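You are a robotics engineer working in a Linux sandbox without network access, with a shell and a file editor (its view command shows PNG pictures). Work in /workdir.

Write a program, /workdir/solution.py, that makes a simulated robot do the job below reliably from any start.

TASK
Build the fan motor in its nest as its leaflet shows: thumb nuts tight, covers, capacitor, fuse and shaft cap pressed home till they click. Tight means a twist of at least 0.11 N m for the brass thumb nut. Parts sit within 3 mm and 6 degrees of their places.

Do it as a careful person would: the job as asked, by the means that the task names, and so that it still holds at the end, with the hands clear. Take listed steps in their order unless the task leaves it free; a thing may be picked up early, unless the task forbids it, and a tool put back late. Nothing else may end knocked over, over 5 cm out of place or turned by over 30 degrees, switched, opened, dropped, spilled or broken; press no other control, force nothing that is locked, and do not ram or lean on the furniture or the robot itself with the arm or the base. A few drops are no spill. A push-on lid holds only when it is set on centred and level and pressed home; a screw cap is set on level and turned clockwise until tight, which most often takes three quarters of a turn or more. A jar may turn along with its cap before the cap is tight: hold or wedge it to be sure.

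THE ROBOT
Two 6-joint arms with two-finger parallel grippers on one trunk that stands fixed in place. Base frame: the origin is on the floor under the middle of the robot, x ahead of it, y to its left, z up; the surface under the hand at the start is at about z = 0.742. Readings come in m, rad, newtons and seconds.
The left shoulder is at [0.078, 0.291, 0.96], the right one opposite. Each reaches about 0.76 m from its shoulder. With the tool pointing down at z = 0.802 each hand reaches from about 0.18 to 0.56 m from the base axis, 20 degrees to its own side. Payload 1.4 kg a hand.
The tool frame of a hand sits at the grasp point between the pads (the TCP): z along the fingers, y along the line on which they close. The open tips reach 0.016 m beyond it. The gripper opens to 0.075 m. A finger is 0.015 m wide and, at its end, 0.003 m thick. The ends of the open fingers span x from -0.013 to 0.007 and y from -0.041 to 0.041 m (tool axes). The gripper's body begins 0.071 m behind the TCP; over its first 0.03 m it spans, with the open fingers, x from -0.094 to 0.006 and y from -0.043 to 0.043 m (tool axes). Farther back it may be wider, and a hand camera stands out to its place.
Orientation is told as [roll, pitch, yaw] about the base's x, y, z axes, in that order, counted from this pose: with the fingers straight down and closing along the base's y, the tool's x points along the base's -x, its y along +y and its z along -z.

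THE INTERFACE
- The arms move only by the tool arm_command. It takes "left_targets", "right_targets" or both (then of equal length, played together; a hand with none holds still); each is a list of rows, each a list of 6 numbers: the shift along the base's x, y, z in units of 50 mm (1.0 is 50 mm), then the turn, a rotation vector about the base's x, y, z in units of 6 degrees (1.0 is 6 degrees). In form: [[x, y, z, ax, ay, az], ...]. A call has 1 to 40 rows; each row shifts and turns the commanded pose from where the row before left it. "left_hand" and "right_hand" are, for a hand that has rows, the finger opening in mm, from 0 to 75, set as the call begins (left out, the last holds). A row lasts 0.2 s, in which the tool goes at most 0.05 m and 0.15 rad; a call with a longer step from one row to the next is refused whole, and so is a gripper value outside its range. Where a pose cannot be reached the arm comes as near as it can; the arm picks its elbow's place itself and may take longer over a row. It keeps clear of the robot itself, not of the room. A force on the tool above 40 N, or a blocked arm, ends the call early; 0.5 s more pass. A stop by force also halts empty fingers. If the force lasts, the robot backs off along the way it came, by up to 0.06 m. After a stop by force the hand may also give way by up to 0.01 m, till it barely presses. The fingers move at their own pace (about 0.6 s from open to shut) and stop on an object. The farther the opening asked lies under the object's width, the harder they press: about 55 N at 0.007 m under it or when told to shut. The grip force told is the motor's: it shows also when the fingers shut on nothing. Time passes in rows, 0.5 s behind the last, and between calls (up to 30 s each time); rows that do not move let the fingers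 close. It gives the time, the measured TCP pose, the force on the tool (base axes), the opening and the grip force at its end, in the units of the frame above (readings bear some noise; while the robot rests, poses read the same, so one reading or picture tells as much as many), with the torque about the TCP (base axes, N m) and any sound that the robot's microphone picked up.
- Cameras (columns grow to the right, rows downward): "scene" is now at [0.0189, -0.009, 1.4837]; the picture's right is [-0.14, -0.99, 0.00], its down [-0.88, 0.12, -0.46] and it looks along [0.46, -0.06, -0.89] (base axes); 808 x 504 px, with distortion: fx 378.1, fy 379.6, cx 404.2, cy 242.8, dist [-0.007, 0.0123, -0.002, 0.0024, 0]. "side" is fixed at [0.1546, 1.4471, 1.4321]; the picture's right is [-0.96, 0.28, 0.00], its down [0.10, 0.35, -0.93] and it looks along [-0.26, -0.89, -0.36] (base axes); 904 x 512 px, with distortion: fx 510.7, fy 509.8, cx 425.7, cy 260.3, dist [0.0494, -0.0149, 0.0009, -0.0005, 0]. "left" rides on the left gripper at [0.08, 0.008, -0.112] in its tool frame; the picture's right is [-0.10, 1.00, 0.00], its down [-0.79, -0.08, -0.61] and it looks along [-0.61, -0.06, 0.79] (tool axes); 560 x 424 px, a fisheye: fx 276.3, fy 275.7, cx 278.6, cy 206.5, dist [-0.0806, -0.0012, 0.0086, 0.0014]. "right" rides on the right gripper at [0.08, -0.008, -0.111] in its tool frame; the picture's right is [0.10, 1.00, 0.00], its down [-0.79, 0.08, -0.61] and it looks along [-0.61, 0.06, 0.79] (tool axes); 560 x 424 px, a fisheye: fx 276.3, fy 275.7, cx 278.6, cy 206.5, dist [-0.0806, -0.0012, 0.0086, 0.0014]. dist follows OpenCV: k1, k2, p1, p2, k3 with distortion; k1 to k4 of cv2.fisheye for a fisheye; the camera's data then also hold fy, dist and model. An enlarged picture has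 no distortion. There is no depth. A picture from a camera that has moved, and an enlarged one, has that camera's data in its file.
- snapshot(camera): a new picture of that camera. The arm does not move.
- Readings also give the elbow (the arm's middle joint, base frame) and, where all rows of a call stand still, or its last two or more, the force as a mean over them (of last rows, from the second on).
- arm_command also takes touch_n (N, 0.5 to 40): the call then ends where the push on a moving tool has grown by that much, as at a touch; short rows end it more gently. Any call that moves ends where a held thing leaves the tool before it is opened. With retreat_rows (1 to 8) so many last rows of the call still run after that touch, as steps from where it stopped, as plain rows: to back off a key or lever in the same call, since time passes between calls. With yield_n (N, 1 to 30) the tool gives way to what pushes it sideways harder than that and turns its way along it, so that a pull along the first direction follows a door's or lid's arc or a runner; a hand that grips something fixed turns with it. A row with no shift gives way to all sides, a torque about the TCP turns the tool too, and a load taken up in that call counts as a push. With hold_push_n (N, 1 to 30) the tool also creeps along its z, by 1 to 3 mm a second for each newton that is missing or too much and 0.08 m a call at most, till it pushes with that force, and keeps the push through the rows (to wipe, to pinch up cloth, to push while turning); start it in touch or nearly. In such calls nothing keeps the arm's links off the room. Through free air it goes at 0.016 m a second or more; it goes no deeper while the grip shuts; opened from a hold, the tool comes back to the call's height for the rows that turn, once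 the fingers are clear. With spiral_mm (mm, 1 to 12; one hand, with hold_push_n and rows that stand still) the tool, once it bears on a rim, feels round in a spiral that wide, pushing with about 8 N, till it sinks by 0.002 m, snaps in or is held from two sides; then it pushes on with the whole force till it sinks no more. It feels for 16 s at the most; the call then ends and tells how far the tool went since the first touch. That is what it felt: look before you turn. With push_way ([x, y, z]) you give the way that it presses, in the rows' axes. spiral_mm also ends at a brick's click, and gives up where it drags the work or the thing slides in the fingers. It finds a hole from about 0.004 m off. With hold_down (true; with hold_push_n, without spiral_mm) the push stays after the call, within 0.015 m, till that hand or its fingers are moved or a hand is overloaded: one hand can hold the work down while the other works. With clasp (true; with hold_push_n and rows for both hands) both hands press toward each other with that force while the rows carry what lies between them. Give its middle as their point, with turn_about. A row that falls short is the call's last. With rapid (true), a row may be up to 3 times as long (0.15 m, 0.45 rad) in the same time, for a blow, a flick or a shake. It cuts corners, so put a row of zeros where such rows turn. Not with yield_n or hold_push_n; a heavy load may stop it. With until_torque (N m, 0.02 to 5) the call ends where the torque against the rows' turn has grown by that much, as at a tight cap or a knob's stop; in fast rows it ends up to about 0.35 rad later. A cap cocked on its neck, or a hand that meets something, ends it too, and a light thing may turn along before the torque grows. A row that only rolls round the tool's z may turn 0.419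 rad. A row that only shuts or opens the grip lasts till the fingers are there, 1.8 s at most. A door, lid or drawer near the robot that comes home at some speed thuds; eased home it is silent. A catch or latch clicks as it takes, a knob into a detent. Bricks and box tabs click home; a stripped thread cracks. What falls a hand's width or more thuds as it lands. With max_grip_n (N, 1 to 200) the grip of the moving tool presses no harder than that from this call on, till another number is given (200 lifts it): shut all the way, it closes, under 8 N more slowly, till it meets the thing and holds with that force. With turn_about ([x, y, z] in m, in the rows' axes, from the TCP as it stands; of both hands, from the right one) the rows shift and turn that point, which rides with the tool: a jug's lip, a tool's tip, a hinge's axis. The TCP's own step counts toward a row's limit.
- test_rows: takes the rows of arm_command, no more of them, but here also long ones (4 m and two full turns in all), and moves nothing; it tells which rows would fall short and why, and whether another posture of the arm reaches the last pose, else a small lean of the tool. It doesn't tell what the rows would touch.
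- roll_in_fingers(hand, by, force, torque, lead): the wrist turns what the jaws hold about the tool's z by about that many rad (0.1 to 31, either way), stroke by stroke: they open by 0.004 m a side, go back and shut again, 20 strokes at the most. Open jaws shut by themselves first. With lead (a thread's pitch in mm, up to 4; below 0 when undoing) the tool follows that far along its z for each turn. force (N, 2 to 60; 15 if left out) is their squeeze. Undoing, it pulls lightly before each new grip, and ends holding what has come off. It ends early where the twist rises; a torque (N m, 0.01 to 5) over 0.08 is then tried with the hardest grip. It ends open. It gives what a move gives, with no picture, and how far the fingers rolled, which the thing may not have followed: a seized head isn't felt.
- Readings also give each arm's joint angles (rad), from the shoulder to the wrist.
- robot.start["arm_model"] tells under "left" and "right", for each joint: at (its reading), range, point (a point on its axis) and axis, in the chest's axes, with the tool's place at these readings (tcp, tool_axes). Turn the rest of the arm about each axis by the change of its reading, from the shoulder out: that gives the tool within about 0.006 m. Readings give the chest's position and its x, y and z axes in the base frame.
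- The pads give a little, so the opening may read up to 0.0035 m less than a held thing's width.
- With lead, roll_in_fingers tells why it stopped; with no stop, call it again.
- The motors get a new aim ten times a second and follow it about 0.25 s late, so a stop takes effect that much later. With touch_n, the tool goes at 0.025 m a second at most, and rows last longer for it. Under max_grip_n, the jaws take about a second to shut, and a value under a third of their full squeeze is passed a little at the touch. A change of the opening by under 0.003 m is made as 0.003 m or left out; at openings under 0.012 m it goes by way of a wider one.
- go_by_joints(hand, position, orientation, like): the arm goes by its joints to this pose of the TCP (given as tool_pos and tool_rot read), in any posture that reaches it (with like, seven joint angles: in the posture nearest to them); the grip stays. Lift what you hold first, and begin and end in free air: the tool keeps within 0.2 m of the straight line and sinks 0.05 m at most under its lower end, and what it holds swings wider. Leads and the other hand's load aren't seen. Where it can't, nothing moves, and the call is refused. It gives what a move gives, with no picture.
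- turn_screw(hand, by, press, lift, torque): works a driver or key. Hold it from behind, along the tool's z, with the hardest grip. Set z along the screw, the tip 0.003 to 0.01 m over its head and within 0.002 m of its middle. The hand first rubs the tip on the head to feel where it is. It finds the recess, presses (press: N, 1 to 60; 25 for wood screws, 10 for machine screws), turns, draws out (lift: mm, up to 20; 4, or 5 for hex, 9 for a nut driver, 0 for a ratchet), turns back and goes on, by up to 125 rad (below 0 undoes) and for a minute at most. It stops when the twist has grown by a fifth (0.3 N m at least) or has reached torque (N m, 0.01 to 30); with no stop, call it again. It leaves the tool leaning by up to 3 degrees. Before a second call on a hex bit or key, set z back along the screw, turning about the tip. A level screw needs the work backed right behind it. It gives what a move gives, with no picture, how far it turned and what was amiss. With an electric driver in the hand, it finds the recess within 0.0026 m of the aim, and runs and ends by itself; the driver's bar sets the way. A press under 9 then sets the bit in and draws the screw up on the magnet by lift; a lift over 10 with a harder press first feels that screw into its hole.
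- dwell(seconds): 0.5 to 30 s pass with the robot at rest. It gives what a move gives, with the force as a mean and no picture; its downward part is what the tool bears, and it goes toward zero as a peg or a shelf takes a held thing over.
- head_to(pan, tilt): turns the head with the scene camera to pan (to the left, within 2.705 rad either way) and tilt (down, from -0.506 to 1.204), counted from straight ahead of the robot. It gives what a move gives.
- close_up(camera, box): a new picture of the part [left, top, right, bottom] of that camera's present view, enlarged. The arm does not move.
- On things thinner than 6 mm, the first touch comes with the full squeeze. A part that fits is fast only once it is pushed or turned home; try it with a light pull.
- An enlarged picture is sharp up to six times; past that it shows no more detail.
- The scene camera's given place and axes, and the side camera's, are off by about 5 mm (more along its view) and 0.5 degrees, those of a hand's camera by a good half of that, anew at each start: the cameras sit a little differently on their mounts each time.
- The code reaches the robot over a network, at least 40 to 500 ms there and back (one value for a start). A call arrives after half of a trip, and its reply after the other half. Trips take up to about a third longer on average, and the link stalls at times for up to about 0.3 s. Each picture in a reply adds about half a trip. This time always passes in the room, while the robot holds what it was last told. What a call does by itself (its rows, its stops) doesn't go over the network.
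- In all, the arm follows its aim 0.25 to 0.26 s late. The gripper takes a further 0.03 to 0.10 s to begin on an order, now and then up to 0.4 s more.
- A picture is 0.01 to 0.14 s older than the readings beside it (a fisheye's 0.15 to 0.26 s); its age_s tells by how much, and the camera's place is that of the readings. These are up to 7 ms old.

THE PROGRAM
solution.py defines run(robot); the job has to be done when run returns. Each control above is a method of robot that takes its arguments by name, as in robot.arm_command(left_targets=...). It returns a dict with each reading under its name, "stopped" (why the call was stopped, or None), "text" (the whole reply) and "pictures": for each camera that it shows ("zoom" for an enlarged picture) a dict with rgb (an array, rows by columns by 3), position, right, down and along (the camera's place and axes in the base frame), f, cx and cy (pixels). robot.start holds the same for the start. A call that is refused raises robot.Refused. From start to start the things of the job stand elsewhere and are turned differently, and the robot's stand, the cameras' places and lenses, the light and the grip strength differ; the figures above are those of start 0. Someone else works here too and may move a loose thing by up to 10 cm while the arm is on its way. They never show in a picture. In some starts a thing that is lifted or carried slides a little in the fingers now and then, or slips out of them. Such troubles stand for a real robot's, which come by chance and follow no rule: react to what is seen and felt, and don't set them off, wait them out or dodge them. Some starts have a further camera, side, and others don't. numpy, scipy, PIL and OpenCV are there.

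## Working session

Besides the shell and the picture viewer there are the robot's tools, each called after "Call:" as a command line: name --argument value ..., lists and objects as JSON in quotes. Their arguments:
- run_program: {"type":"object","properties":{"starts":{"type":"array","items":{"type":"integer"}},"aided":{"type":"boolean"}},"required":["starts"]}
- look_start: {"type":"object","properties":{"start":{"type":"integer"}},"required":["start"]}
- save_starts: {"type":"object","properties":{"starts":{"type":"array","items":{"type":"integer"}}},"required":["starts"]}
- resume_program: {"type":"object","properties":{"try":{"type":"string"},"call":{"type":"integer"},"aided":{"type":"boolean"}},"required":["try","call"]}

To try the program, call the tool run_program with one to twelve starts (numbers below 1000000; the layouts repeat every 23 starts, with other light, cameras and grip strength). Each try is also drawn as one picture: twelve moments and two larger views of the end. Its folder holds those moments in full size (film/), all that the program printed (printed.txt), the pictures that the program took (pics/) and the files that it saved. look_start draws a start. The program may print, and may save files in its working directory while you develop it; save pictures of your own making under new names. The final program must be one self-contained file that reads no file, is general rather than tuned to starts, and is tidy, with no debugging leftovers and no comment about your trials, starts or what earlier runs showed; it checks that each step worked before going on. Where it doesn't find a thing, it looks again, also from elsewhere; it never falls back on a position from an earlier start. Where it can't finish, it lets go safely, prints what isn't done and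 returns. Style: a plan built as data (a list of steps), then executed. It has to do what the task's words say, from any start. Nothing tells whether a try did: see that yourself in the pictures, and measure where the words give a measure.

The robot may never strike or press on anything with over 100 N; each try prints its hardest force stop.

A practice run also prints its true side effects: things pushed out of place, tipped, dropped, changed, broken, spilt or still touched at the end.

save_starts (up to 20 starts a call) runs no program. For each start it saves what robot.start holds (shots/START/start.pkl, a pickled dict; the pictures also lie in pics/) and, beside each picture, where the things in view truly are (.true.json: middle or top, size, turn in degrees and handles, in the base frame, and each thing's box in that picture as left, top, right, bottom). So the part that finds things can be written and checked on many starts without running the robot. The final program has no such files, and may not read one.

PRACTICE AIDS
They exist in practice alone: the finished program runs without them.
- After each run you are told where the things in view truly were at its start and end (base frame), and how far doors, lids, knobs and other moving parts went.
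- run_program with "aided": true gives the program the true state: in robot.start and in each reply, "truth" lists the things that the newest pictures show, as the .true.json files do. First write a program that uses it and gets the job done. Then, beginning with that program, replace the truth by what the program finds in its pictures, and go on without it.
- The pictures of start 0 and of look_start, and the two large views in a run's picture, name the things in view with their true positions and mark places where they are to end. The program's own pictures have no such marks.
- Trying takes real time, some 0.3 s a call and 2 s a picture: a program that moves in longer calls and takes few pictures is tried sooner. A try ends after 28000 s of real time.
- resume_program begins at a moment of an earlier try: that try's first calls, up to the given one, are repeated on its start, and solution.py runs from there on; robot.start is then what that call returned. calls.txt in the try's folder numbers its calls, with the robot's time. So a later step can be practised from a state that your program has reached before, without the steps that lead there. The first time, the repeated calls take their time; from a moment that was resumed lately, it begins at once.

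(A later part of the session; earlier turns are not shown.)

```bash
cd /workdir; cat src/55_bench.py src/75_screw.py
```

```text
# ---------------------------------------------------------------- the bench: where things are

@dataclass(eq=False)
class Thing:
    name: str
    kind: Kind
    holder: object = None
    lost: bool = True
    built: bool = False
    clicked: bool = False
    hidden: bool = False        # whether only a hand's camera has found it
    sure: float = 0.0           # how sure it is which end is its top
    strain: object = None       # how the fingers squash it
    fitting: object = None      # how it was set in
    home: object = None         # where it was first taken from


class Bench:
    """The nest, the things round it and the hands. The nest, as first seen, fixes the frame."""

    ON_TABLE = spread((3, 3, 0.3), (0.4, 0.4, 3))
    IN_HAND = spread((1.5, 0.4, 1.5), (1, 3, 1))
    SWINGS = np.radians([0, 6, -6, 12, -12, 20, -20, 30, -30, 42, -42, 55, -55, 70, -70, 90, -90])

    def __init__(self, robot, names):
        self.robot, self.belief = robot, Belief()
        self.belief.set("stand", np.zeros(6), spread((7, 7, 1), (0.1, 0.1, 0.8)))
        self.hands = [Hand(robot, side, self.belief) for side in ("left", "right")]
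        self.nest, self.stand = Thing("nest", NEST, built=True), Thing("stand", KINDS["stand"])
        self.things = [self.nest, *(Thing(name, KINDS[name]) for name in names), self.stand]
        self.placed = [self.nest]
        self.frame = robot.start["pictures"]["scene"]["rgb"].shape[1::-1]
        self.leaflet = self.clutter = self.free = self.unseen = self.view = None
        self.doubts, self.shunned = [], []

    def pose(self, thing):
        return thing.holder.true() @ self.belief[thing] if thing.holder else self.belief[thing]

    def put(self, thing, T, cov, holder=None):
        self.belief.set(thing, T, cov)
        thing.holder, thing.lost, thing.strain = holder, False, np.eye(4)

    def present(self, but=()):
        return [thing for thing in self.things if not thing.lost and thing not in but]

    def loose(self, but=()):
        return [thing for thing in self.present([*but, self.stand]) if not thing.built]

    def nearest_loose(self, name):
        return min((thing for thing in self.present() if thing.name == name and not thing.built), default=None,
                   key=lambda thing: np.linalg.norm((self.pose(thing) - self.pose(self.nest))[:3, 3]))

    def reach(self, places):
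        """How far places are, over the table, from the nearer arm's base."""
        return np.min([np.linalg.norm((places - hand.base)[..., :2], axis=-1) for hand in self.hands], 0)

    def last_built(self, name):
        return [thing for thing in self.placed if thing.built and thing.name == name][-1]

    def perched(self, thing):
        """Whether a thing is known to sit on the work, where the head camera does not look for it."""
        return not thing.lost and carry(self.pose(thing), thing.kind.corners)[:, 2].min() > TABLE_Z + 8 * MM

    def bodies(self, things):
        return [(thing.kind.solids, self.pose(thing) @ thing.strain) for thing in things]

    # ------------------------------------------------------------ looking from the head

    def overview(self):
        """The table as the head camera sees it, stitched from four enlarged pictures."""
        boxes = [np.array([u, v, u + 1 / 3, v + 1 / 3]) * (self.frame * 2) for u in (0.17, 0.497) for v in (0.2, 0.525)]
        picture, whites = stitch([self.robot.close_up(camera="scene", box=box.tolist())["pictures"]["zoom"] for box in boxes])
        return Survey(View(picture, camera_of(picture)), whites)

    def survey(self):
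        """Finds the nest if it is not known yet, and every loose thing anew."""
        survey = self.overview()
        if self.nest.lost:
            found = survey.find([NEST], [], survey.seen)
            if not found:
                raise Trouble("the nest is not in sight")
            T = found[0].pose
            self.put(self.nest, NEST.resting(T[:3, 3], heading(T[:3, 0]), STANDING), spread(0.01, 0.001))
            self.leaflet = survey.leaflet(found[0].pose)
        for thing in self.present():
            thing.lost = not (thing.built or thing.holder or thing.hidden or self.perched(thing) or survey.allows(
                thing.kind, self.pose(thing), [*self.bodies(self.present([thing])), *self.fixed()]))
        for thorough in (False, True):
            self.search(survey, thorough, doubts=self.doubts)
        self.chart(survey)

    def fixed(self):
        return [([LEAFLET], self.leaflet), ([SHELF], np.eye(4))]

    def search(self, survey, thorough, in_front=(), doubts=()):
        """Looks for the lost things on the table round the nest; gives those that were found."""
        area, found = np.linalg.norm(survey.cells - self.pose(self.nest)[:3, 3], axis=-1) < 0.45, []
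        area &= survey.blur(survey.table, 0.02) > 0.05
        lost = [thing for thing in self.things if thing.lost]
        others = [*self.bodies(self.present()), *self.fixed(), *in_front]
        known = [Sighting(thing.kind, self.pose(thing), 1) for thing in self.present() if not thing.holder]
        for one in survey.find([thing.kind for thing in lost], others, area, known, doubts, thorough):
            found.append(next(thing for thing in lost if thing.lost and thing.kind is one.kind))
            self.put(found[-1], one.pose, self.ON_TABLE)
            found[-1].sure = 0.3
        return found

    def chart(self, survey):
        """Notes the free mat, and as clutter whatever else stands on it."""
        view, table = survey.view, survey.table
        known = cv2.dilate(survey.flatten(view.silhouette(self.bodies(self.present()))), np.ones((11, 11))) > 0
        hidden = cv2.dilate(survey.flatten(view.silhouette(self.fixed())), np.ones((11, 11))) > 0
        plain = np.maximum(survey.mat, survey.likeness(survey.flat, WOOD))
        clutter = (survey.blur(plain, 2 * MM) < 0.25) & table & survey.seen & ~known & ~hidden
        clutter &= np.linalg.norm(survey.cells - self.pose(self.nest)[:3, 3], axis=-1) < 0.55
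        cells = survey.cells[::3, ::3][clutter[::3, ::3]]
        heights = np.clip(survey.blur(clutter, 12 * MM)[::3, ::3][clutter[::3, ::3]] * 0.1, 0.015, 0.055)
        self.clutter = np.vstack([cells + np.outer(heights * share, UP) for share in (0.5, 1)])
        room = cv2.distanceTransform(np.uint8(table & ~clutter & ~hidden & survey.seen), cv2.DIST_L2, 5) * survey.CELL
        self.unseen = survey.cells[::5, ::5][((known | hidden) & table | clutter)[::5, ::5]]
        even = cv2.erode(np.uint8(survey.bare | known), np.ones((15, 15))) > 0
        self.free = np.c_[survey.cells[::5, ::5][even[::5, ::5]], room[::5, ::5][even[::5, ::5]]]

    # ------------------------------------------------------------ looking from a hand

    def group(self, thing):
        """The thing; the nest comes with the square parts that are built onto it."""
        return [one for one in self.present() if one.built and one.kind.turns] if thing is self.nest else [thing]

    def in_the_way(self, hand, view, thing):
        """The bodies that could hide a part of the thing."""
        def cone(one):
            ray = carry(self.pose(one), one.kind.middle) - view.eye
            return ray, np.arcsin(min(1, one.kind.radius / np.linalg.norm(ray)))

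        ray, width = cone(thing)
        near = [one for one in self.present(self.group(thing)) if angle_between(cone(one)[0], ray) < cone(one)[1] + width]
        return self.bodies(near) + [(gripper(hand.width)[:3], hand.true())]

    def match(self, hand, view, thing):
        """Fits a thing to a hand's picture; also gives how its pose there hangs on the belief, and its spread."""
        view.camera, T = hand.camera(), self.pose(thing)
        about = carry(T, thing.kind.middle)
        rates = self.belief.rates([*hand.errors, thing], lambda: twist_of(
            view.camera @ inverse(hand.camera()) @ self.pose(thing) @ inverse(T), about))
        prior = rates @ self.belief.cov @ rates.T + spread(0.1, 0.1)
        reach = 3 * np.sqrt(np.linalg.eigvalsh(prior[:3, :3])[-1])
        search = reach if reach * view.f / np.linalg.norm(about - view.eye) > 14 else 0
        return view.fit(self.bodies(self.group(thing)), self.in_the_way(hand, view, thing), about, prior, search), rates, prior

    def study(self, hand, view, thing, need=0.5):
        """Lets the belief learn from a hand's picture of a thing; gives the share of its edges that are there, if enough are."""
        fit, rates, prior = self.match(hand, view, thing)
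        if fit.support < need:
            return 0.0
        ray = np.r_[fit.about - view.eye, 0, 0, 0] * 0.08 * MM / thing.kind.bulk.half.max()
        blur = np.eye(6) + fit.gain @ (spread(0.08, 0.1) + np.outer(ray, ray))
        gain = np.linalg.solve(blur, fit.gain)
        mean = twist_of(fit.motion, fit.about)
        mean = prior @ np.linalg.solve(np.eye(6) + gain @ prior, np.linalg.solve(blur, (np.linalg.inv(prior) + fit.gain) @ mean))
        self.belief.absorb(rates, prior, mean, gain)
        view.camera = hand.camera()
        return fit.support

    def look(self, hand, thing, doubt=None, margin=10 * MM, need=0.5):
        """Takes a picture of a thing and studies it; if it does not fit as expected, once more with `doubt` added to its pose."""
        view = self.view = hand.picture(carry(self.pose(thing), thing.kind.corners), margin)
        seen = self.study(hand, view, thing)
        if not seen and doubt is not None:
            self.belief.loosen(thing, doubt)
            seen = self.study(hand, view, thing, need)
        return seen

    def choose(self, hand, thing, poses, cov, need=0.5):
        """Takes a picture of a thing that may have any of some poses, and studies it from the one that fits best."""
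        view = self.view = hand.picture(np.vstack([carry(T, thing.kind.corners) for T in poses]), 10 * MM)
        supports = []
        for T in poses:
            self.put(thing, T, cov)
            supports.append(self.match(hand, view, thing)[0].support)
        self.put(thing, poses[np.argmax(supports)], cov)
        return self.study(hand, view, thing, need)

    def recognise(self, hand, thing):
        """Looks at a thing on the table; tells whether it rests as was believed, and puts the belief right if not."""
        kind, seen = thing.kind, self.look(hand, thing, self.ON_TABLE * 4, 22 * MM, 0.45)
        view, T, as_believed = self.view, self.pose(thing), True
        middle = carry(T, kind.bulk.middle)
        if seen < 0.75:
            taken = np.array([carry(self.pose(other), other.kind.bulk.middle) for other in self.present([thing])])
            fits = view.resting_fits(kind, view.project(middle), self.in_the_way(hand, view, thing), kind.attitudes, 22 * MM)
            support, rival = max((fit for fit in fits if np.linalg.norm(carry(fit[1], kind.bulk.middle) - taken, axis=1).min() > 12 * MM),
                                 key=lambda fit: fit[0], default=(0, T))
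            if support > max(seen + 0.08, 0.6) and (not seen or kind.attitude(rival) != kind.attitude(T)):
                self.put(thing, rival, self.ON_TABLE)
                thing.sure, as_believed = 0.0, False
            elif not seen:
                self.doubts.append((kind, middle))
                thing.hidden, thing.lost = False, True
                raise Trouble(f"the {thing.name} is not where it was")
        return self.read_marks(hand, thing) and as_believed

    def read_marks(self, hand, thing):
        """Tells whether the last picture agrees on which end of a thing is its top, and turns it over in the belief if not."""
        if not thing.kind.marks:
            return True
        T = self.pose(thing)
        shown, lead = self.view.right_way_round(thing.kind, T, self.in_the_way(hand, self.view, thing), thing.sure)
        thing.sure = min(lead, 6)
        if shown is not T:
            self.belief.set(thing, self.belief[thing] @ inverse(T) @ shown, self.IN_HAND if thing.holder else self.ON_TABLE)
        return shown is T

    def check_hold(self, hand, thing, points=()):
        """Sees how a thing sits in the fingers, also if it has swung about between them; some points are to be in the picture too."""
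        kind, tool, seen = thing.kind, hand.true(), 0.0
        if hand.width > min(kind.jaws) * MM / 2:
            view = self.view = hand.picture(np.vstack([carry(self.pose(thing), kind.corners), *points]), 10 * MM)
            seen = self.study(hand, view, thing, 0.38)
            if seen < 0.65:
                axes, others, rivals = np.kron(np.eye(2), tool[:3, :3]), self.in_the_way(hand, view, thing), []
                edges = len(view.edges(self.bodies([thing]), others)[0]) + 1
                for swing in self.SWINGS[:None if seen < 0.5 else 11]:
                    T = tool @ motion(np.r_[0, 0, 0, 0, swing, 0], PAD) @ self.belief[thing]
                    fit = view.fit([(kind.solids, T @ thing.strain)], others, carry(T, kind.middle),
                                   axes @ spread((4, 0.7, 4), (1, 5, 1)) @ axes.T, 12 * MM)
                    rivals.append((fit.support * min(1, fit.count / edges) ** 0.5, fit.support, inverse(tool) @ fit.motion @ T))
                merit, support, rival = max(rivals, key=lambda one: one[0])
                if support > 0.6 and merit > max(seen, 0.3) + 0.16:
                    self.belief.set(thing, rival, self.IN_HAND * 4)
                    seen = self.study(hand, view, thing, 0.38)
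        if not seen:
            raise Trouble(f"the {thing.name} is not in the fingers")

    def orient(self, hand):
        """Finds where the hand truly is, by the nest."""
        if not self.look(hand, self.nest):
            self.belief.loosen(hand.wander, np.diag((2 * hand.WANDER) ** 2))
            if not self.look(hand, self.nest):
                raise Trouble("the hand's camera does not find the nest")

    def aim_camera(self, hand):
        """Finds how the camera sits on the hand, by the open fingers."""
        T = hand.true()
        view = hand.picture(carry(T, np.vstack([wire.corners for wire in OPEN_FINGERS])), 10 * MM)
        rates = self.belief.rates([hand.mount], lambda: twist_of(view.camera @ inverse(hand.camera()), T[:3, 3]))
        prior = rates @ self.belief.cov @ rates.T + spread(0.1, 0.05)
        fit = view.fit([(OPEN_FINGERS, T)], [], T[:3, 3], prior, 10 * MM)
        if fit.support > 0.7:
            self.belief.absorb(rates, prior, twist_of(fit.motion, T[:3, 3]), fit.gain)
        return fit.support > 0.7

    # ------------------------------------------------------------ room

    def cloud(self, thing):
        """Points on a thing, each with the distance that a hand must keep from it."""
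        points = carry(self.pose(thing), thing.kind.skin)
        topples = thing.kind is KINDS["rotor"] and self.pose(thing)[2, 2] > 0.7
        return np.c_[points, np.full(len(points), 0 if thing.built else 14 * MM if topples else 2 * MM)]

    def obstacles(self, but=()):
        """Such points on everything that a hand must keep off."""
        room = (carry(self.leaflet, LEAFLET_FACE), 6 * MM), (SHELF_EDGE, 10 * MM), (self.clutter, 3 * MM)
        return np.vstack([*(self.cloud(thing) for thing in self.present(but) if not thing.holder),
                          *(np.c_[points, np.full(len(points), keep)] for points, keep in room)])


def clearance(solids, T, obstacles, enough=0.03):
    """How far some solids at a pose are from the table and the obstacles, up to `enough`."""
    gap = enough
    for solid in solids:
        corners = carry(T, solid.corners)
        low, high = corners.min(0) - enough - 0.015, corners.max(0) + enough + 0.015
        near = obstacles[obstacles[:, 2] > low[2]]
        near = near[(near[:, 0] > low[0]) & (near[:, 0] < high[0]) & (near[:, 1] > low[1]) & (near[:, 1] < high[1])]
        gaps = solid.distance((near[:, :3] - T[:3, 3]) @ T[:3, :3]) - near[:, 3]
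        gap = min(gap, corners[:, 2].min() - TABLE_Z, gaps.min(initial=enough))
    return gap


# ---------------------------------------------------------------- screwing a nut down

TIGHT = 0.125       # N m
THREAD_PITCH = 0.8 * MM
NUT_OPENING = 26 * MM
STROKE_STEP = 7.5 * DEG
BRIEF_SHAKE = np.array([1.5, 1.5, -1.3, -1.3, 1, 1, -0.6, -0.6, 0])


def widest_stroke(bench, nut, seat):
    """The hand that can turn a nut farthest in one go, its pose at the stroke's start, and the stroke's angle."""
    grasps, yaws = grasps_of(nut.kind), np.arange(np.pi, -np.pi, -STROKE_STEP / 2)
    obstacles = bench.obstacles([nut])
    obstacles = obstacles[(obstacles[:, 2] > seat[2] + 2 * MM) & (np.linalg.norm((obstacles[:, :3] - seat)[:, :2], axis=1) > 4 * MM)]
    best = -np.inf, None, None, 0
    for hand, lean in itertools.product(bench.hands, range(17)):
        tools = np.array([pose(seat, spin(2, heading(seat - hand.base) + yaw)) @ grasps.tools[33 + lean] for yaw in yaws])
        reached = hand.reaches(np.array([tools, pose(UP * 0.03) @ tools]), 0.08).all(0)
        gaps = np.array([ok and clearance(gripper(NUT_OPENING), tool, obstacles, 0.005) for ok, tool in zip(reached, tools)])
        bent = hand.joints(tools)[:, 2] > -0.55
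        for fit, risk in (((gaps > 4 * MM) & bent, 0), (gaps > 4 * MM, 0.35), (gaps > 1.5 * MM, 0.75)):
            for run in np.split(np.arange(len(fit)), np.nonzero(np.diff(fit))[0] + 1):
                run = run[max(0, len(run) - 49) // 2:][:49]
                merit = np.log(len(run)) - 0.02 * lean - 0.25 * (hand is not nut.fitting.hand) - risk
                if fit[run[0]] and len(run) > 4 and merit > best[0]:
                    best = merit, hand, tools[run[0]], (len(run) - 1) * STROKE_STEP / 2
    if best[1] is None:
        raise Trouble("no hand can turn the nut")
    return best[1:]


def turn_nut(hand, start, seat, sweep, angle):
    """Strokes a nut clockwise by an angle, or till the fingers slip on it; gives the twist that it then bears."""
    def arc(end, step, rise=0):
        turns = np.linspace(0, end, round(end / step) + 1)
        return hand.joints(np.array([motion(np.r_[UP * rise, -UP * turn], seat) @ start for turn in turns]))

    def ready():
        """Brings the open fingers to the stroke's start, from above if they are caught; tells whether they got there."""
        for _ in range(4):
            if np.linalg.norm((hand.true() - start)[:3, 3]) < 4 * MM:
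                return True
            if hand.pressed():
                hand.glide(moved(hand.true(), UP * 12 * MM), moved(start, UP * 12 * MM))
            hand.settle(hand.line(start, 6 * MM))
        return False

    def stroke(opening, legs):
        """Turns leg by leg, opens and goes back a little higher; gives the twist after each leg for which the hold was good."""
        twists = []
        if ready():
            for leg in legs:
                if hand.move(leg, opening) or abs(hand.width - max(opening, 17 * MM)) > 2 * MM:
                    break
                twists.append(hand.wrench[5])
            back = raised[np.abs(whole - hand.q).sum(1).argmin()::-1]
            hand.settle([*[hand.aim - hand.bias(hand.aim)] * len(legs[:3]), *back, whole[0]], NUT_OPENING, BRIEF_SHAKE)
        return twists

    def measure():
        """The twist in a short stroke, less that which the arm feels with open fingers."""
        idle, loaded = stroke(NUT_OPENING, steps[::2])[1:], stroke(0, steps)[3:]
        return np.mean(loaded) - np.mean(idle) if idle and loaded else 0

    whole, raised = arc(sweep, STROKE_STEP), arc(sweep, STROKE_STEP, min(sweep * 5, 7) * MM)
    steps = arc(min(sweep, 32 * DEG), 4 * DEG)[:, None]
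    for _ in range(int(angle / sweep) + 1):
        twists = stroke(0, [whole])
        if not twists:
            break
        if twists[0] > 0.1 and (twist := measure()) > TIGHT:
            return twist
    return measure()


def screw_down(bench, nut, seat):
    """Turns a nut until it is tight, and sees between whiles how far it has gone down."""
    hand, start, sweep = widest_stroke(bench, nut, seat)
    over, twist = moved(start, UP * 0.024), 0
    travel(bench, hand, over, NUT_OPENING)
    for _ in range(8):
        bench.orient(hand)
        if not bench.choose(hand, nut, [pose(seat + UP * rise * MM) for rise in (0, 3, 6)], spread((0.7, 0.7, 1.5), 1)):
            raise Trouble("the nut is not on its post")
        height = bench.pose(nut)[2, 3] - seat[2]
        if twist > TIGHT and height < 1.5 * MM:
            return
        hand.settle(hand.line(start, 6 * MM))
        twist = turn_nut(hand, start, seat, sweep, 2 * np.pi * (max(height, 0) / THREAD_PITCH + 2))
        lifted = moved(hand.true(), UP * (over - hand.true())[2, 3])
        hand.settle([*hand.line(lifted, 6 * MM), *hand.line(over, 0.01, lifted)])
    raise Trouble("the nut does not come tight")
```

```bash
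cd /workdir; cat src/90_plan.py src/65_travel.py
```

```text
# ---------------------------------------------------------------- the plan

@dataclass
class Look:
    """Map the table from the head, with the hands out of sight."""

    def __str__(self):
        return "find the nest and the parts"

    def do(self, bench):
        for hand in bench.hands:
            hand.move([hand.rest])
        bench.survey()


@dataclass
class Calibrate:
    """Learn an arm's errors from a few views of the nest."""
    side: str

    def __str__(self):
        return f"find the {self.side} hand's true place"

    def do(self, bench):
        calibrate(bench, next(hand for hand in bench.hands if hand.side == self.side))


@dataclass
class Place:
    """Fetch a part and set it into its seat."""
    part: str
    seat: tuple             # where its foot ends, in the nest's frame (mm)
    gates: tuple            # heights of its foot at which it has to find a way in (mm)
    guide: str = "nest"     # what it meets at the first gate
    over: float = 0.0       # the height of what it must be lifted over, if that is above the first gate (mm)
    drops: tuple = (0,)     # how far over its seat it may be let go, where the fingers cannot follow (mm)
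    tilts: tuple = (0,)     # how far it may lean about the nest's y when let go, to keep the fingers off the posts (deg)
    lead: float = 4.0       # how far it slips into a gate without being pushed (mm)
    tight: bool = False     # whether it has to be pushed in
    cocks: float = 5.0      # how far it may lean once let go, and be left in (deg)
    gently: bool = False    # whether its guide is loose, and must not be rubbed on

    def __str__(self):
        return f"set the {self.part} in"

    @property
    def top(self):
        return max(self.over, self.gates[0])

    def goals(self, bench):
        seat, half = bench.pose(bench.nest) @ pose(np.array(self.seat) * MM), KINDS[self.part].bulk.half[0]
        return [(seat @ pose(UP * (drop * MM + half * abs(tilt) * DEG), spin(1, tilt * DEG)),
                 (self.top - self.seat[2] - drop + 14) * MM, drop / 3 + abs(tilt) / 2) for drop in self.drops for tilt in self.tilts]

    def do(self, bench):
        thing, plan = fetch(bench, self.part, self.goals(bench))
        plan.hand.sounds = ""
        fitting = thing.fitting = Fitting(bench, thing, self, plan)
        fitting.run()
        if self.tight and not (fitting.drops or fitting.leans):
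            fitting.press(fitting.tool(fitting.seat[:3, 3]), fitting.point, 24)
        let_go(bench, plan.hand, plan.opening, 0.025)
        fitting.inspect()
        if not thing.clicked and not fitting.sits(12 if self.tight else 2.5, self.cocks):
            raise Trouble(f"the {self.part} does not sit right")
        if not self.tight:
            fitting.accept()
        thing.built = True
        bench.placed.append(thing)


@dataclass
class Gather:
    """Bring the parts nearer that the motor would shut off once it is built up."""

    def __str__(self):
        return "gather the parts behind the nest"

    @staticmethod
    def shut_off(bench, thing):
        places = [step for step in PLAN if isinstance(step, Place)]
        turn = max(k for k, step in enumerate(places) if step.part == thing.name)
        motor = np.vstack([carry(bench.pose(bench.nest), KINDS[step.part].skin + np.array(step.seat) * MM) for step in places[:turn + 1]])
        obstacles = np.r_[bench.obstacles(bench.loose()), np.c_[motor, np.full(len(motor), 6 * MM)]]
        return not easiest(sum(starts_of(bench, thing, obstacles), []))

    def do(self, bench):
        for _ in range(8):
            if not any(self.shut_off(bench, thing) and make_room(bench, thing) for thing in bench.loose()):
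                break


@dataclass
class PutBack:
    """Return the wooden stand, unturned, if it had to make way."""

    def __str__(self):
        return "put the stand back"

    def do(self, bench):
        home = bench.stand.home
        if home is not None and np.linalg.norm((T := bench.pose(seek(bench, "stand")))[:3, 3] - home) > 15 * MM:
            set_aside(bench, *fetch(bench, "stand", [(pose(home, T[:3, :3]), 0.035, 0)]))


@dataclass
class Press:
    """Press a part home, if it is not yet: till it clicks or, if it has no catch, till it is seen to be down."""
    part: str
    clicks: bool = True
    force: float = 28.0     # N, at first; later tries are harder and off the middle, in case the part is cocked

    def __str__(self):
        return f"press the {self.part} home"

    def do(self, bench):
        if not bench.placed[-1].built:
            bench.placed[-1].fitting.step.do(bench)
        thing = bench.placed[-1]
        for more, ahead, aside in ((0, 0, 0), (2, 3.5, 0), (4, 1.5, 2), (4, 1.5, -2), (6, -2, 0), (8, 4.5, 0)):
            if thing.clicked or not self.clicks and thing.fitting.sits(1.5, 4):
                break
            thing.fitting.thumb(self.force + more, ahead, aside)
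            thing.fitting.inspect()
        if not thing.clicked and not thing.fitting.sits(2.5, 5):
            thing.built = False
            raise Trouble(f"the {self.part} does not go home")
        if self.clicks and not thing.clicked:
            print(f"The {self.part} is seen to be down, but no click was heard.")
        thing.fitting.accept()


@dataclass
class Screw:
    """Screw the nut that was set on last down tight."""
    seat: tuple

    def __str__(self):
        return "screw the thumb nut tight"

    def do(self, bench):
        screw_down(bench, bench.last_built("nut"), carry(bench.pose(bench.nest), np.array(self.seat) * MM))


TRIES = 7
SHAFT_TOP = 149.3
PLAN = [
    Look(), Calibrate("left"), Calibrate("right"),
    Place("fuse", (-66, 0, 13), (17,), tilts=(0, -4, -8), lead=2.6, tight=True, cocks=10), Press("fuse"),
    Place("capacitor", (66, 0, 13), (17,), tilts=(0, 4, 8), lead=2.4, tight=True, cocks=10), Press("capacitor"),
    Place("bush", (0, 0, 13), (23.1,), lead=1.2, tight=True), Press("bush", clicks=False),
    Place("felt ring", (0, 0, 13), (33,), drops=(10, 14), tight=True, cocks=22),
    Press("felt ring", clicks=False, force=4),
    Place("black cover", (0, 0, 13), (29,), "felt ring", drops=(0, 3, 6, 10), tight=True), Press("black cover"),
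    Place("spacer", (0, 0, 35.5), (38,), "black cover", lead=2.5),
    Gather(),
    Place("stator", (0, 0, 38), (88,)),
    Place("rotor", (0, 0, 14.3), (47.5,), "spacer", over=80, gently=True),
    Place("spacer", (0, 0, 70), (SHAFT_TOP,), "rotor", drops=(0, 4, 8)),
    Place("shield", (0, 0, 68), (133.5, 100), "rotor"),
    *(step for x, y in POSTS for step in (Place("nut", (x, y, 92.3), (100,)), Screw((x, y, 86.8)))),
    Place("bush", (0, 0, 86.8), (SHAFT_TOP,), "rotor", tight=True), Press("bush", clicks=False),
    Place("felt ring", (0, 0, 86.8), (106.8,), "rotor", over=SHAFT_TOP, drops=(10, 14), tight=True, cocks=22),
    Press("felt ring", clicks=False, force=4),
    Place("blue cover", (0, 0, 86.8), (128.8, 102.8), "rotor", over=SHAFT_TOP, drops=(0, 3, 6, 10), tight=True),
    Press("blue cover"),
    Place("shaft cap", (0, 0, 129.5), (SHAFT_TOP,), "rotor", tight=True), Press("shaft cap"),
    PutBack(),
]


def perform(bench, step):
    """Does a step, with a fresh look at the table after each mishap; tells whether it worked."""
    for _ in range(TRIES):
        with tolerated():
            if not any(hand.burden for hand in bench.hands):
                step.do(bench)
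                return True
        with tolerated():
            clear_hands(bench)
            bench.survey()
    return False


def run(robot):
    bench = Bench(robot, [step.part for step in PLAN if isinstance(step, Place)])
    for k, step in enumerate(PLAN):
        if not perform(bench, step):
            print("Not done:", "; ".join(map(str, PLAN[k:])))
            break
    with tolerated():
        clear_hands(bench)


# ---------------------------------------------------------------- getting about

def route(bench, hand, goal, opening):
    """Joint places from here to the goal's that keep the hand and its load off everything."""
    solids = gripper(max(opening or 0, hand.width))
    solids += [Hull(carry(bench.belief[thing], thing.kind.corners) / MM) for thing in bench.things if thing.holder is hand]
    obstacles = bench.obstacles()
    ends = [hand.true(), hand.true(goal)]
    room = 0.025 if hand.calibrated else 0.05
    gaps = [clearance(solids, T, obstacles, room) for T in ends]

    def by_way_of(height, back):
        vias = [moved(T, UP * max(height - T[2, 3], 0) + back * unit((hand.base - T[:3, 3]) * [1, 1, 0])) for T in ends]
        knots = [hand.q, *np.clip(hand.joints(np.array(vias)), hand.LOW + 0.05, hand.HIGH - 0.05), goal]
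        return np.vstack([np.linspace(a, b, int(np.abs(b - a).max() / 0.01) + 2)[1:] for a, b in zip(knots, knots[1:])])

    def paced(path):
        """The path in steps that are short near its ends, and how far each lies from the ends."""
        tools = hand.true(np.r_[[hand.q], path])
        turns = np.linalg.norm(vector_of(tools[1:, :3, :3] @ tools[:-1, :3, :3].transpose(0, 2, 1)), axis=1)
        way = np.cumsum(np.maximum(np.linalg.norm(np.diff(tools[:, :3, 3], axis=0), axis=1), 0.3 * turns))
        pace = np.clip(0.008 + 0.4 * np.minimum(way, way[-1] - way), 0, 0.037)
        rows = np.cumsum(np.diff(way, prepend=0) / pace)
        picks = np.searchsorted(rows, np.linspace(0, rows[-1], int(rows[-1]) + 2)[1:]).clip(0, len(path) - 1)
        return path[picks], np.c_[way, way[-1] - way][picks]

    lowest = min(T[2, 3] for T in ends)
    paths = [paced(by_way_of(lowest + rise, back)) for rise in np.arange(0, 0.25, 0.03) for back in (0, 0.04, 0.1)]
    best = np.inf, None
    for path, away in sorted(paths, key=lambda one: len(one[0])):
        harm = 0
        for T, need in zip(hand.true(path), np.minimum((gaps + 0.25 * away).min(1) - 2 * MM, room)):
            harm += max(0, need - clearance(solids, T, obstacles, room)) ** 2
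            if harm > best[0]:
                break
        if harm < best[0]:
            best = harm, path
        if harm == 0:
            break
    return best[1]


def free_to_open(bench, hand, tool, opening):
    """Whether the fingers, at a pose, would touch nothing on their way to an opening."""
    swept = [finger for width in np.linspace(hand.width, opening, 5) for finger in gripper(width)[:2]]
    return abs(opening - hand.width) < 2 * MM or clearance(swept, tool, bench.obstacles(), 0.01) > 6 * MM


def travel(bench, hand, tool, opening=None):
    """Takes the hand through free air to a pose, with the other hand out of the way."""
    if not hand.reaches(tool, -0.03):
        raise Trouble("a place is out of reach")
    for other in bench.hands:
        if other is not hand:
            park(bench, other)
    if opening is not None and not free_to_open(bench, hand, hand.true(), opening):
        path = route(bench, hand, hand.joints(tool), None)
        hand.move(path[:next((k + 2 for k, T in enumerate(hand.true(path)) if free_to_open(bench, hand, T, opening)), None)])
    hand.settle(route(bench, hand, hand.joints(tool), opening), opening)


def park(bench, hand):
    if np.abs(hand.q - hand.rest).max() > 0.1:
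        hand.move(route(bench, hand, hand.rest, None))


def vantage(bench, hand, point, distance, swivel, pitch):
    """A free tool pose from which the hand's camera looks at a point, as near as can be to the one described."""
    radial, mount = heading(point - hand.base), hand.belief[hand.mount]
    tries = np.array(list(itertools.product(np.arange(0, 0.2, 0.03), np.arange(-1.2, 1.3, 0.2), np.arange(-0.7, 1.5, 0.1))))
    tries = tries[np.argsort(np.abs(tries - [0, swivel, pitch]) @ [8, 1, 1])]
    turns = spin(2, radial + tries[:, 1]) @ spin(1, -tries[:, 2]) @ DOWN
    tools = np.tile(np.eye(4), (len(tries), 1, 1))
    tools[:, :3, :3] = turns
    tools[:, :3, 3] = point - turns @ mount[:3, 3] - turns @ mount[:3, 2] * (distance + tries[:, :1])
    obstacles, room = bench.obstacles(), 0.025 if hand.calibrated else 0.055
    for tool in tools[hand.reaches(tools, 0.1)]:
        if clearance(gripper(0.05), tool, obstacles, room) >= room:
            return tool
    raise Trouble("the hand finds no place to look from")


def calibrate(bench, hand):
    """Learns the arm's errors from a few views of the nest."""
    hand.settle([hand.rest], 75 * MM)
    bench.aim_camera(hand)
    for view in ((0.32, 0, 0), (0.27, -0.9, 0.4), (0.27, 0.9, 0.2)):
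        travel(bench, hand, vantage(bench, hand, bench.pose(bench.nest)[:3, 3], *view), 50 * MM)
        bench.orient(hand)
        hand.calibrated = True
```

```bash
cd /workdir; cat src/60_planner.py
```

```text
# ---------------------------------------------------------------- choosing grasps

SNUG = 0.7 * MM
AMPLE = np.array([0, 0, 0, 8 * MM])
ROOMS = (8, AMPLE), (24, AMPLE), (24, AMPLE / 3)


@dataclass
class Grasps:
    """Tool poses in a thing's frame. Those of one family hold it alike, by its symmetry."""
    tools: np.ndarray
    family: np.ndarray
    width: np.ndarray
    cost: np.ndarray
    rough: bool = False     # whether the hand may be rolled, and come nearer to its limits
    taken: bool = False     # whether the thing is in the fingers already


@functools.lru_cache(None)
def grasps_of(kind):
    rows = []
    for step, lean, (rank, hold) in itertools.product(range(24), range(-33, 34), enumerate(kind.holds)):
        if kind.jaws[0] != kind.jaws[1] and step % 6:
            continue
        turn = spin(1, -lean * 4 * DEG) @ DOWN
        tips = (FINGERTIPS - PAD) @ turn.T
        beyond = max(0, (tips[:, 0] * np.sign(lean)).max() - kind.bulk.half[step // 6 % 2] + 2.5 * MM)
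        place = np.array([-np.sign(lean) * beyond, 0, hold * MM - tips[:, 2].min()]) - turn @ PAD
        family = (step % (24 // kind.turns if kind.turns else 1) * 67 + lean + 33) * len(kind.holds) + rank
        rows.append((pose(turn=spin(2, step * 15 * DEG)) @ pose(place, turn), family,
                     kind.jaws[1 - step // 6 % 2] * MM, 0.4 * rank))
    if kind.lies:
        lying = kind.resting(np.zeros(3), 0, LYING)
        for k, (yaw, lean) in enumerate(itertools.product((90, 270), range(-42, 55, 8))):
            tool, width = reaching_down(kind, lying, yaw, lean, 0)
            rows.append((tool, family + 1 + k, width, 0.5))
    return Grasps(*(np.array(column) for column in zip(*rows)))


def reaching_down(kind, T, yaw, lean, roll):
    """A tool pose in a resting thing's frame that has its bulk between the fingertips, and the width there."""
    turn = spin(2, yaw * DEG) @ spin(1, -lean * DEG) @ DOWN @ spin(2, roll * DEG)
    width = np.ptp(carry(T, kind.bulk.corners) @ turn[:, 1])
    middle = carry(T, kind.bulk.middle)
    floor = middle[2] + 7 * MM if kind is KINDS["rotor"] else TABLE_Z + 2.5 * MM
    rise = floor - ((FINGERTIPS - PAD) @ turn[2]).min() + abs(turn[2, 1]) * (width / 2 + 5 * MM) - middle[2]
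    slope = unit(UP - turn[:, 1] * turn[2, 1])
    return inverse(T) @ pose(middle + slope * rise / slope[2] - turn @ PAD, turn), width


@functools.lru_cache(None)
def rough_grasps(kind, attitude):
    """Grasps from any side, also askew, that are good enough to shift a small thing."""
    T, rows = kind.resting(np.zeros(3), 0, attitude), []
    rolls = (0, 8, -8, 16, -16, 25, -25, 35, -35, 46, -46, 58, -58)
    for yaw, lean, roll, short in (*itertools.product(range(0, 360, 15), range(-42, 63, 4), rolls, [0]),
                                   *itertools.product(range(0, 360, 6), range(46, 67, 2), rolls, [4])):
        tool, width = reaching_down(kind, T, yaw, lean, roll)
        askew = abs(np.sin(2 * yaw * DEG)) * (attitude == LYING)
        rows.append((tool @ pose(-UP * short * MM), len(rows), width, 12 * abs((T @ tool)[2, 1]) + 2 * askew + 0.6 * short))
    return Grasps(*(np.array(column) for column in zip(*rows)), rough=True)


class Station:
    """A resting pose of a thing, and for one hand the cost of each grasp there.

    The costs are first those of reach and posture; room for the hand is checked only when asked.
    """

    def __init__(self, hand, kind, T, grasps, rise, spare, obstacles, cost=0.0):
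        self.hand, self.kind, self.pose, self.grasps = hand, kind, T, grasps
        self.rise, self.spare, self.obstacles = rise, spare, obstacles
        tools = T @ grasps.tools
        rolls = grasps.rough or kind is KINDS["rotor"] and abs(T[2, 2]) < 0.7
        flattest = 0.05 if grasps.rough or kind is KINDS["rotor"] else -0.15
        self.index = np.nonzero((tools[:, 2, 2] < flattest) & (tools[:, 2, 0] < 0.72 + 0.1 * grasps.rough)
                                & (np.abs(tools[:, 2, 1]) < 0.2 + rolls))[0]
        self.tools = tools[self.index]
        lean = np.arccos(np.clip(-self.tools[:, 2, :3] @ spin(1, 12 * DEG)[:, 2], -1, 1))
        lowest = (self.tools[:, 2, :3] @ np.vstack([s.corners for s in gripper(0.02)]).T).min(1) + self.tools[:, 2, 3]
        ends = np.array([self.tools, pose(UP * rise) @ self.tools])
        joints = hand.joints(ends)
        self.cost = ((cost + grasps.cost)[self.index] + (lean / (35 * DEG)) ** 2 + 0.1 * (joints[0, :, 4:] ** 2).sum(1)
                     + 2 * np.clip(1 - hand.slack(joints).min(0) / 0.35, 0, 1) ** 2)
        self.cost[~hand.reaches(ends, 0.03 if grasps.rough else 0.06).all(0) | (lowest < TABLE_Z)] = np.inf
        self.checked = np.zeros(len(self.index), bool)
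        self.tally()

    def tally(self):
        self.best = np.full(self.grasps.family.max() + 1, np.inf)
        np.minimum.at(self.best, self.grasps.family[self.index], self.cost)

    def choice(self, family):
        return np.argmin(np.where(self.grasps.family[self.index] == family, self.cost, np.inf))

    def opening(self, k):
        return min(0.075, self.grasps.width[self.index[k]] + self.spare)

    def check(self, k, least=SNUG):
        """Adds the cost of a tight spot to a grasp; tells whether that had been done before."""
        if self.checked[k]:
            return True
        own = carry(self.pose, self.kind.skin[:0 if self.grasps.taken else None])
        obstacles = np.r_[self.obstacles, np.c_[own, np.zeros(len(own))]]
        gap = 0.01
        for rise in (0, self.rise):
            if gap > least:
                gap = min(gap, clearance(gripper(self.opening(k)), moved(self.tools[k], way_out(self.tools[k]) * rise), obstacles, 0.006))
        self.cost[k] += np.inf if gap <= least else (3 * max(0, 1 - gap / 0.004) ** 2
                                                     + 3 * (1 - clearance(HAND_BODY, self.tools[k], obstacles, 0.015) / 0.015) ** 2)
        self.checked[k] = True
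        self.tally()
        return False


@dataclass
class Carry:
    """One hand takes a thing by a grasp and sets it down, in the end with the tool at `tool`."""
    hand: Hand
    grasp: np.ndarray
    width: float
    opening: float
    goal: np.ndarray
    tool: np.ndarray
    final: bool
    cost: float
    rough: bool = False


def cheapest_carry(starts, goals, stops=(), most=1):
    """The first carry of the cheapest way from a start to a goal, in up to `most` carries by way of stops.

    Starts, goals and stops are lists of places, each a list of one Station for each hand.
    """
    places = [*starts, *stops, *goals]
    is_stop = np.array([0] * len(starts) + [1] * len(stops) + [0] * len(goals), bool)
    table = np.array([np.concatenate([station.best for station in place]) for place in places])
    families = len(places[0][0].best)
    while True:
        reached = np.r_[np.zeros(len(starts)), np.full(len(places) - len(starts), np.inf)]
        trail, ends = [], []
        for _ in range(most):
            taken = reached[:, None] + table
            source = taken.argmin(0)
            set_down = taken.min(0) + table + 2.5
            trail.append((source, set_down.argmin(1)))
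            ends.append(set_down.min(1)[-len(goals):])
            reached = np.where(is_stop, set_down.min(1), np.inf)
        count, goal = np.unravel_index(np.argmin(ends), np.shape(ends))
        cost = ends[count][goal]
        if not np.isfinite(cost):
            return None
        place, settled = len(places) - len(goals) + goal, True
        for source, column in trail[count::-1]:
            hand, family = divmod(column[place], families)
            pair = []
            for index in (place, source[column[place]]):
                station = places[index][hand]
                pair.append((station, station.choice(family)))
                settled &= station.check(pair[-1][1])
                table[index, hand * families:(hand + 1) * families] = station.best
            place = index
        if settled:
            (to, j), (start, i) = pair
            return Carry(start.hand, start.grasps.tools[start.index[i]], start.grasps.width[start.index[i]],
                         start.opening(i), to.pose, to.tools[j], count == 0, cost)


def easiest(stations, least=SNUG):
    """The station and the number of the cheapest grasp for which there is room, or None."""
    while stations:
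        best = min(stations, key=lambda station: station.best.min())
        if not np.isfinite(best.best.min()):
            break
        k = best.cost.argmin()
        if best.check(k, least):
            return best, k
    return None


def stations_at(bench, thing, obstacles, T, rise, spare, cost=0.0, rough=False):
    grasps = rough_grasps(thing.kind, thing.kind.attitude(T)) if rough else grasps_of(thing.kind)
    return [Station(hand, thing.kind, T, grasps, rise, spare, obstacles, cost) for hand in bench.hands]


def starts_of(bench, thing, obstacles, rough=False):
    """The places for taking a thing from where it is, with the fingers wide open or less so."""
    kind, T = thing.kind, bench.pose(thing)
    if kind.reversible and T[2, 2] < 0:
        T = bench.belief.values[thing] = T @ pose(UP * kind.height, spin(0, np.pi))
    if abs(T[2, 2]) < 0.7:
        roll = np.arctan2(-T[2, 1], -T[2, 0])
        period = 2 * np.pi / (kind.turns or 360)
        T = bench.belief.values[thing] = T @ pose(turn=spin(2, roll - wrap(roll, period)))
    return [stations_at(bench, thing, obstacles, T, 0.035, spare, cost, rough) for spare, cost in ((14 * MM, 0), (8 * MM, 1))]


def ends_of(bench, thing, obstacles, goals):
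    """The places for letting a thing go at its goals. Of one that was lying, the camera should see more than an end."""
    blind = 5 * thing.kind.lies * (np.abs(grasps_of(thing.kind).tools[:, 2, :3] @ SIGHT) > np.cos(20 * DEG))
    return [stations_at(bench, thing, obstacles, goal, rise, 7 * MM, cost + blind) for goal, rise, cost in goals]


def stops_of(bench, thing, obstacles, avoid=()):
    """Yields sets of places for setting a thing down on the mat: a few with ample room first, then more and tighter ones."""
    for count, keep in ROOMS:
        kept = obstacles + keep
        if rests := resting_places(bench, thing, bench.pose(thing)[2, 2] < 0.7, avoid, count):
            yield [stations_at(bench, thing, kept, T, 0.035, 14 * MM) for T in rests]


def first(plans):
    return next(filter(None, plans), None)


def free_spots(bench, thing, count, avoid):
    """Roomy places on the mat, well apart and off some points, to set a thing down."""
    others = np.r_[bench.obstacles([thing])[::3, :3], np.reshape(avoid, (-1, 3)), np.reshape(bench.shunned, (-1, 3))]
    spots, room = bench.free[:, :3], bench.free[:, 3]
    room = np.minimum(room, cKDTree(others[:, :2]).query(spots[:, :2])[0])
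    merit = np.minimum(room, 0.07) - 0.15 * np.abs(bench.reach(spots) - 0.38)
    away = np.linalg.norm(spots - bench.pose(bench.nest)[:3, 3], axis=1)
    merit[(room < thing.kind.radius * 0.8 + 0.015) | (away > 0.36)] = -np.inf
    chosen = []
    while len(chosen) < count and np.isfinite(merit.max()):
        chosen.append(spots[merit.argmax()])
        merit[np.linalg.norm(spots - chosen[-1], axis=1) < (0.07 if count <= 8 else 0.04)] = -np.inf
    return chosen


def resting_places(bench, thing, lying, avoid=(), count=8):
    """Poses on the mat in which a thing can be set down; lying ones too if asked."""
    kind, places = thing.kind, []
    for spot in free_spots(bench, thing, count, avoid):
        if kind is not KINDS["rotor"]:
            yaws = np.arange(0, 2 * np.pi / kind.turns, 15 * DEG) if kind.turns > 1 else [heading(bench.pose(thing)[:3, 0])]
            places += [kind.resting(spot, yaw, STANDING) for yaw in yaws]
        if lying:
            places += [kind.resting(spot, yaw, LYING) for yaw in np.arange(0, 2 * np.pi, 20 * DEG)]
    return places


def plan_carry(bench, thing, goals):
    """How to begin bringing a thing to one of its goals: poses, each with the way down to it and a cost."""
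    obstacles = bench.obstacles([thing])
    starts = starts_of(bench, thing, obstacles)
    ends = ends_of(bench, thing, obstacles, goals)
    if not (easiest(sum(starts, [])) and easiest(sum(ends, []))):
        return None
    direct = cheapest_carry(starts, ends)
    if direct and direct.cost < 6:
        return direct
    return first(cheapest_carry(starts, ends, stops, 4) for stops in stops_of(bench, thing, obstacles)) or direct


def plan_aside(bench, thing, avoid=()):
    """How to bring a thing to a roomy place on the mat."""
    obstacles = bench.obstacles([thing])
    starts = starts_of(bench, thing, obstacles)
    return easiest(sum(starts, [])) and first(cheapest_carry(starts, stops) for stops in stops_of(bench, thing, obstacles, avoid))


def plan_rough(bench, thing, avoid, most):
    """How to bring a small thing to a roomy place on the mat by a grasp from any side."""
    obstacles, T = bench.obstacles([thing]), bench.pose(thing)
    found = thing.kind.radius < 0.03 and easiest(sum(starts_of(bench, thing, obstacles, True), []))
    if found and found[0].cost[found[1]] < most:
        start, i = found
        grasp, width = start.grasps.tools[start.index[i]], start.grasps.width[start.index[i]]
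        middle, only = carry(T, thing.kind.middle), Grasps(grasp[None], np.zeros(1, int), np.full(1, width), np.zeros(1), True)
        for count, keep in ROOMS:
            kept = obstacles + keep
            rests = [motion(np.r_[(spot - middle)[:2], 0, UP * yaw], middle) @ start.pose
                     for spot in free_spots(bench, thing, 2 * count, avoid) for yaw in np.radians(np.arange(-120, 121, 10))]
            if found := easiest([Station(start.hand, thing.kind, rest, only, 0.035, 8 * MM, kept, 30 * bench.reach(rest[:3, 3]))
                                 for rest in rests]):
                return Carry(start.hand, grasp, width, start.opening(i), found[0].pose, found[0].tools[0], True, start.cost[i], True)
    return None


def hindrances(bench, thing, places, movable):
    """Those of some things that keep the hand from a thing's places, and points where the hand wants to be."""
    hemmed, alone = (easiest(sum(places(bench.obstacles(but)), [])) for but in ([thing], [thing, *movable]))
    if not alone or hemmed and hemmed[0].cost[hemmed[1]] < alone[0].cost[alone[1]] + 3:
        return [], ()
    station, k = alone
    solids, tool = gripper(station.opening(k)), station.tools[k]
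    return ([one for one in movable if any(clearance(solids, moved(tool, UP * rise), bench.cloud(one), 0.01) <= SNUG for rise in (0, station.rise))],
            np.vstack([carry(tool, solid.corners) for solid in solids]))


def grounded(thing, tool, held):
    """A tool pose, raised or lowered till the thing that it holds is on the table, or else the hand nearly."""
    hand = np.vstack([solid.corners for solid in gripper(thing.holder.width)])
    return moved(tool, UP * (TABLE_Z - min(carry(tool @ held, thing.kind.corners)[:, 2].min(), carry(tool, hand)[:, 2].min() - MM / 2)))


def plan_held(bench, thing, goals=()):
    """Where a thing can go as it now sits in the fingers: to one of its goals, or else onto the mat."""
    hand, kind, obstacles = thing.holder, thing.kind, bench.obstacles()
    count = kind.turns or 24
    tools = np.array([pose(turn=spin(2, 2 * np.pi * k / count)) for k in range(count)]) @ inverse(bench.belief[thing])
    grasps = Grasps(tools, np.zeros(count, int), np.full(count, hand.width + MM), np.zeros(count), True, True)
    mat = ((rest, 0.035, 3.0 * (rest[2, 2] < 0.7)) for rest in resting_places(bench, thing, True))
    anyhow = ((grounded(thing, pose(spot, spin(2, heading(spot - hand.base)) @ spin(1, -pitch) @ DOWN), bench.belief[thing])
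               @ bench.belief[thing], 0.035, 0) for spot in free_spots(bench, thing, 12, ()) for pitch in (0, 0.35, 0.7))
    for places, final in ((goals, True), (mat, False), (anyhow, False)):
        kept = obstacles + AMPLE * (not final)
        if found := easiest([Station(hand, kind, T, grasps, rise, 6 * MM, kept, cost) for T, rise, cost in places], -1.5 * MM):
            station, k = found
            return Carry(hand, tools[0], grasps.width[0], station.opening(k), station.tools[k] @ bench.belief[thing],
                         station.tools[k], final, station.cost[k])
    raise Trouble(f"there is no place to put the {thing.name}")
```

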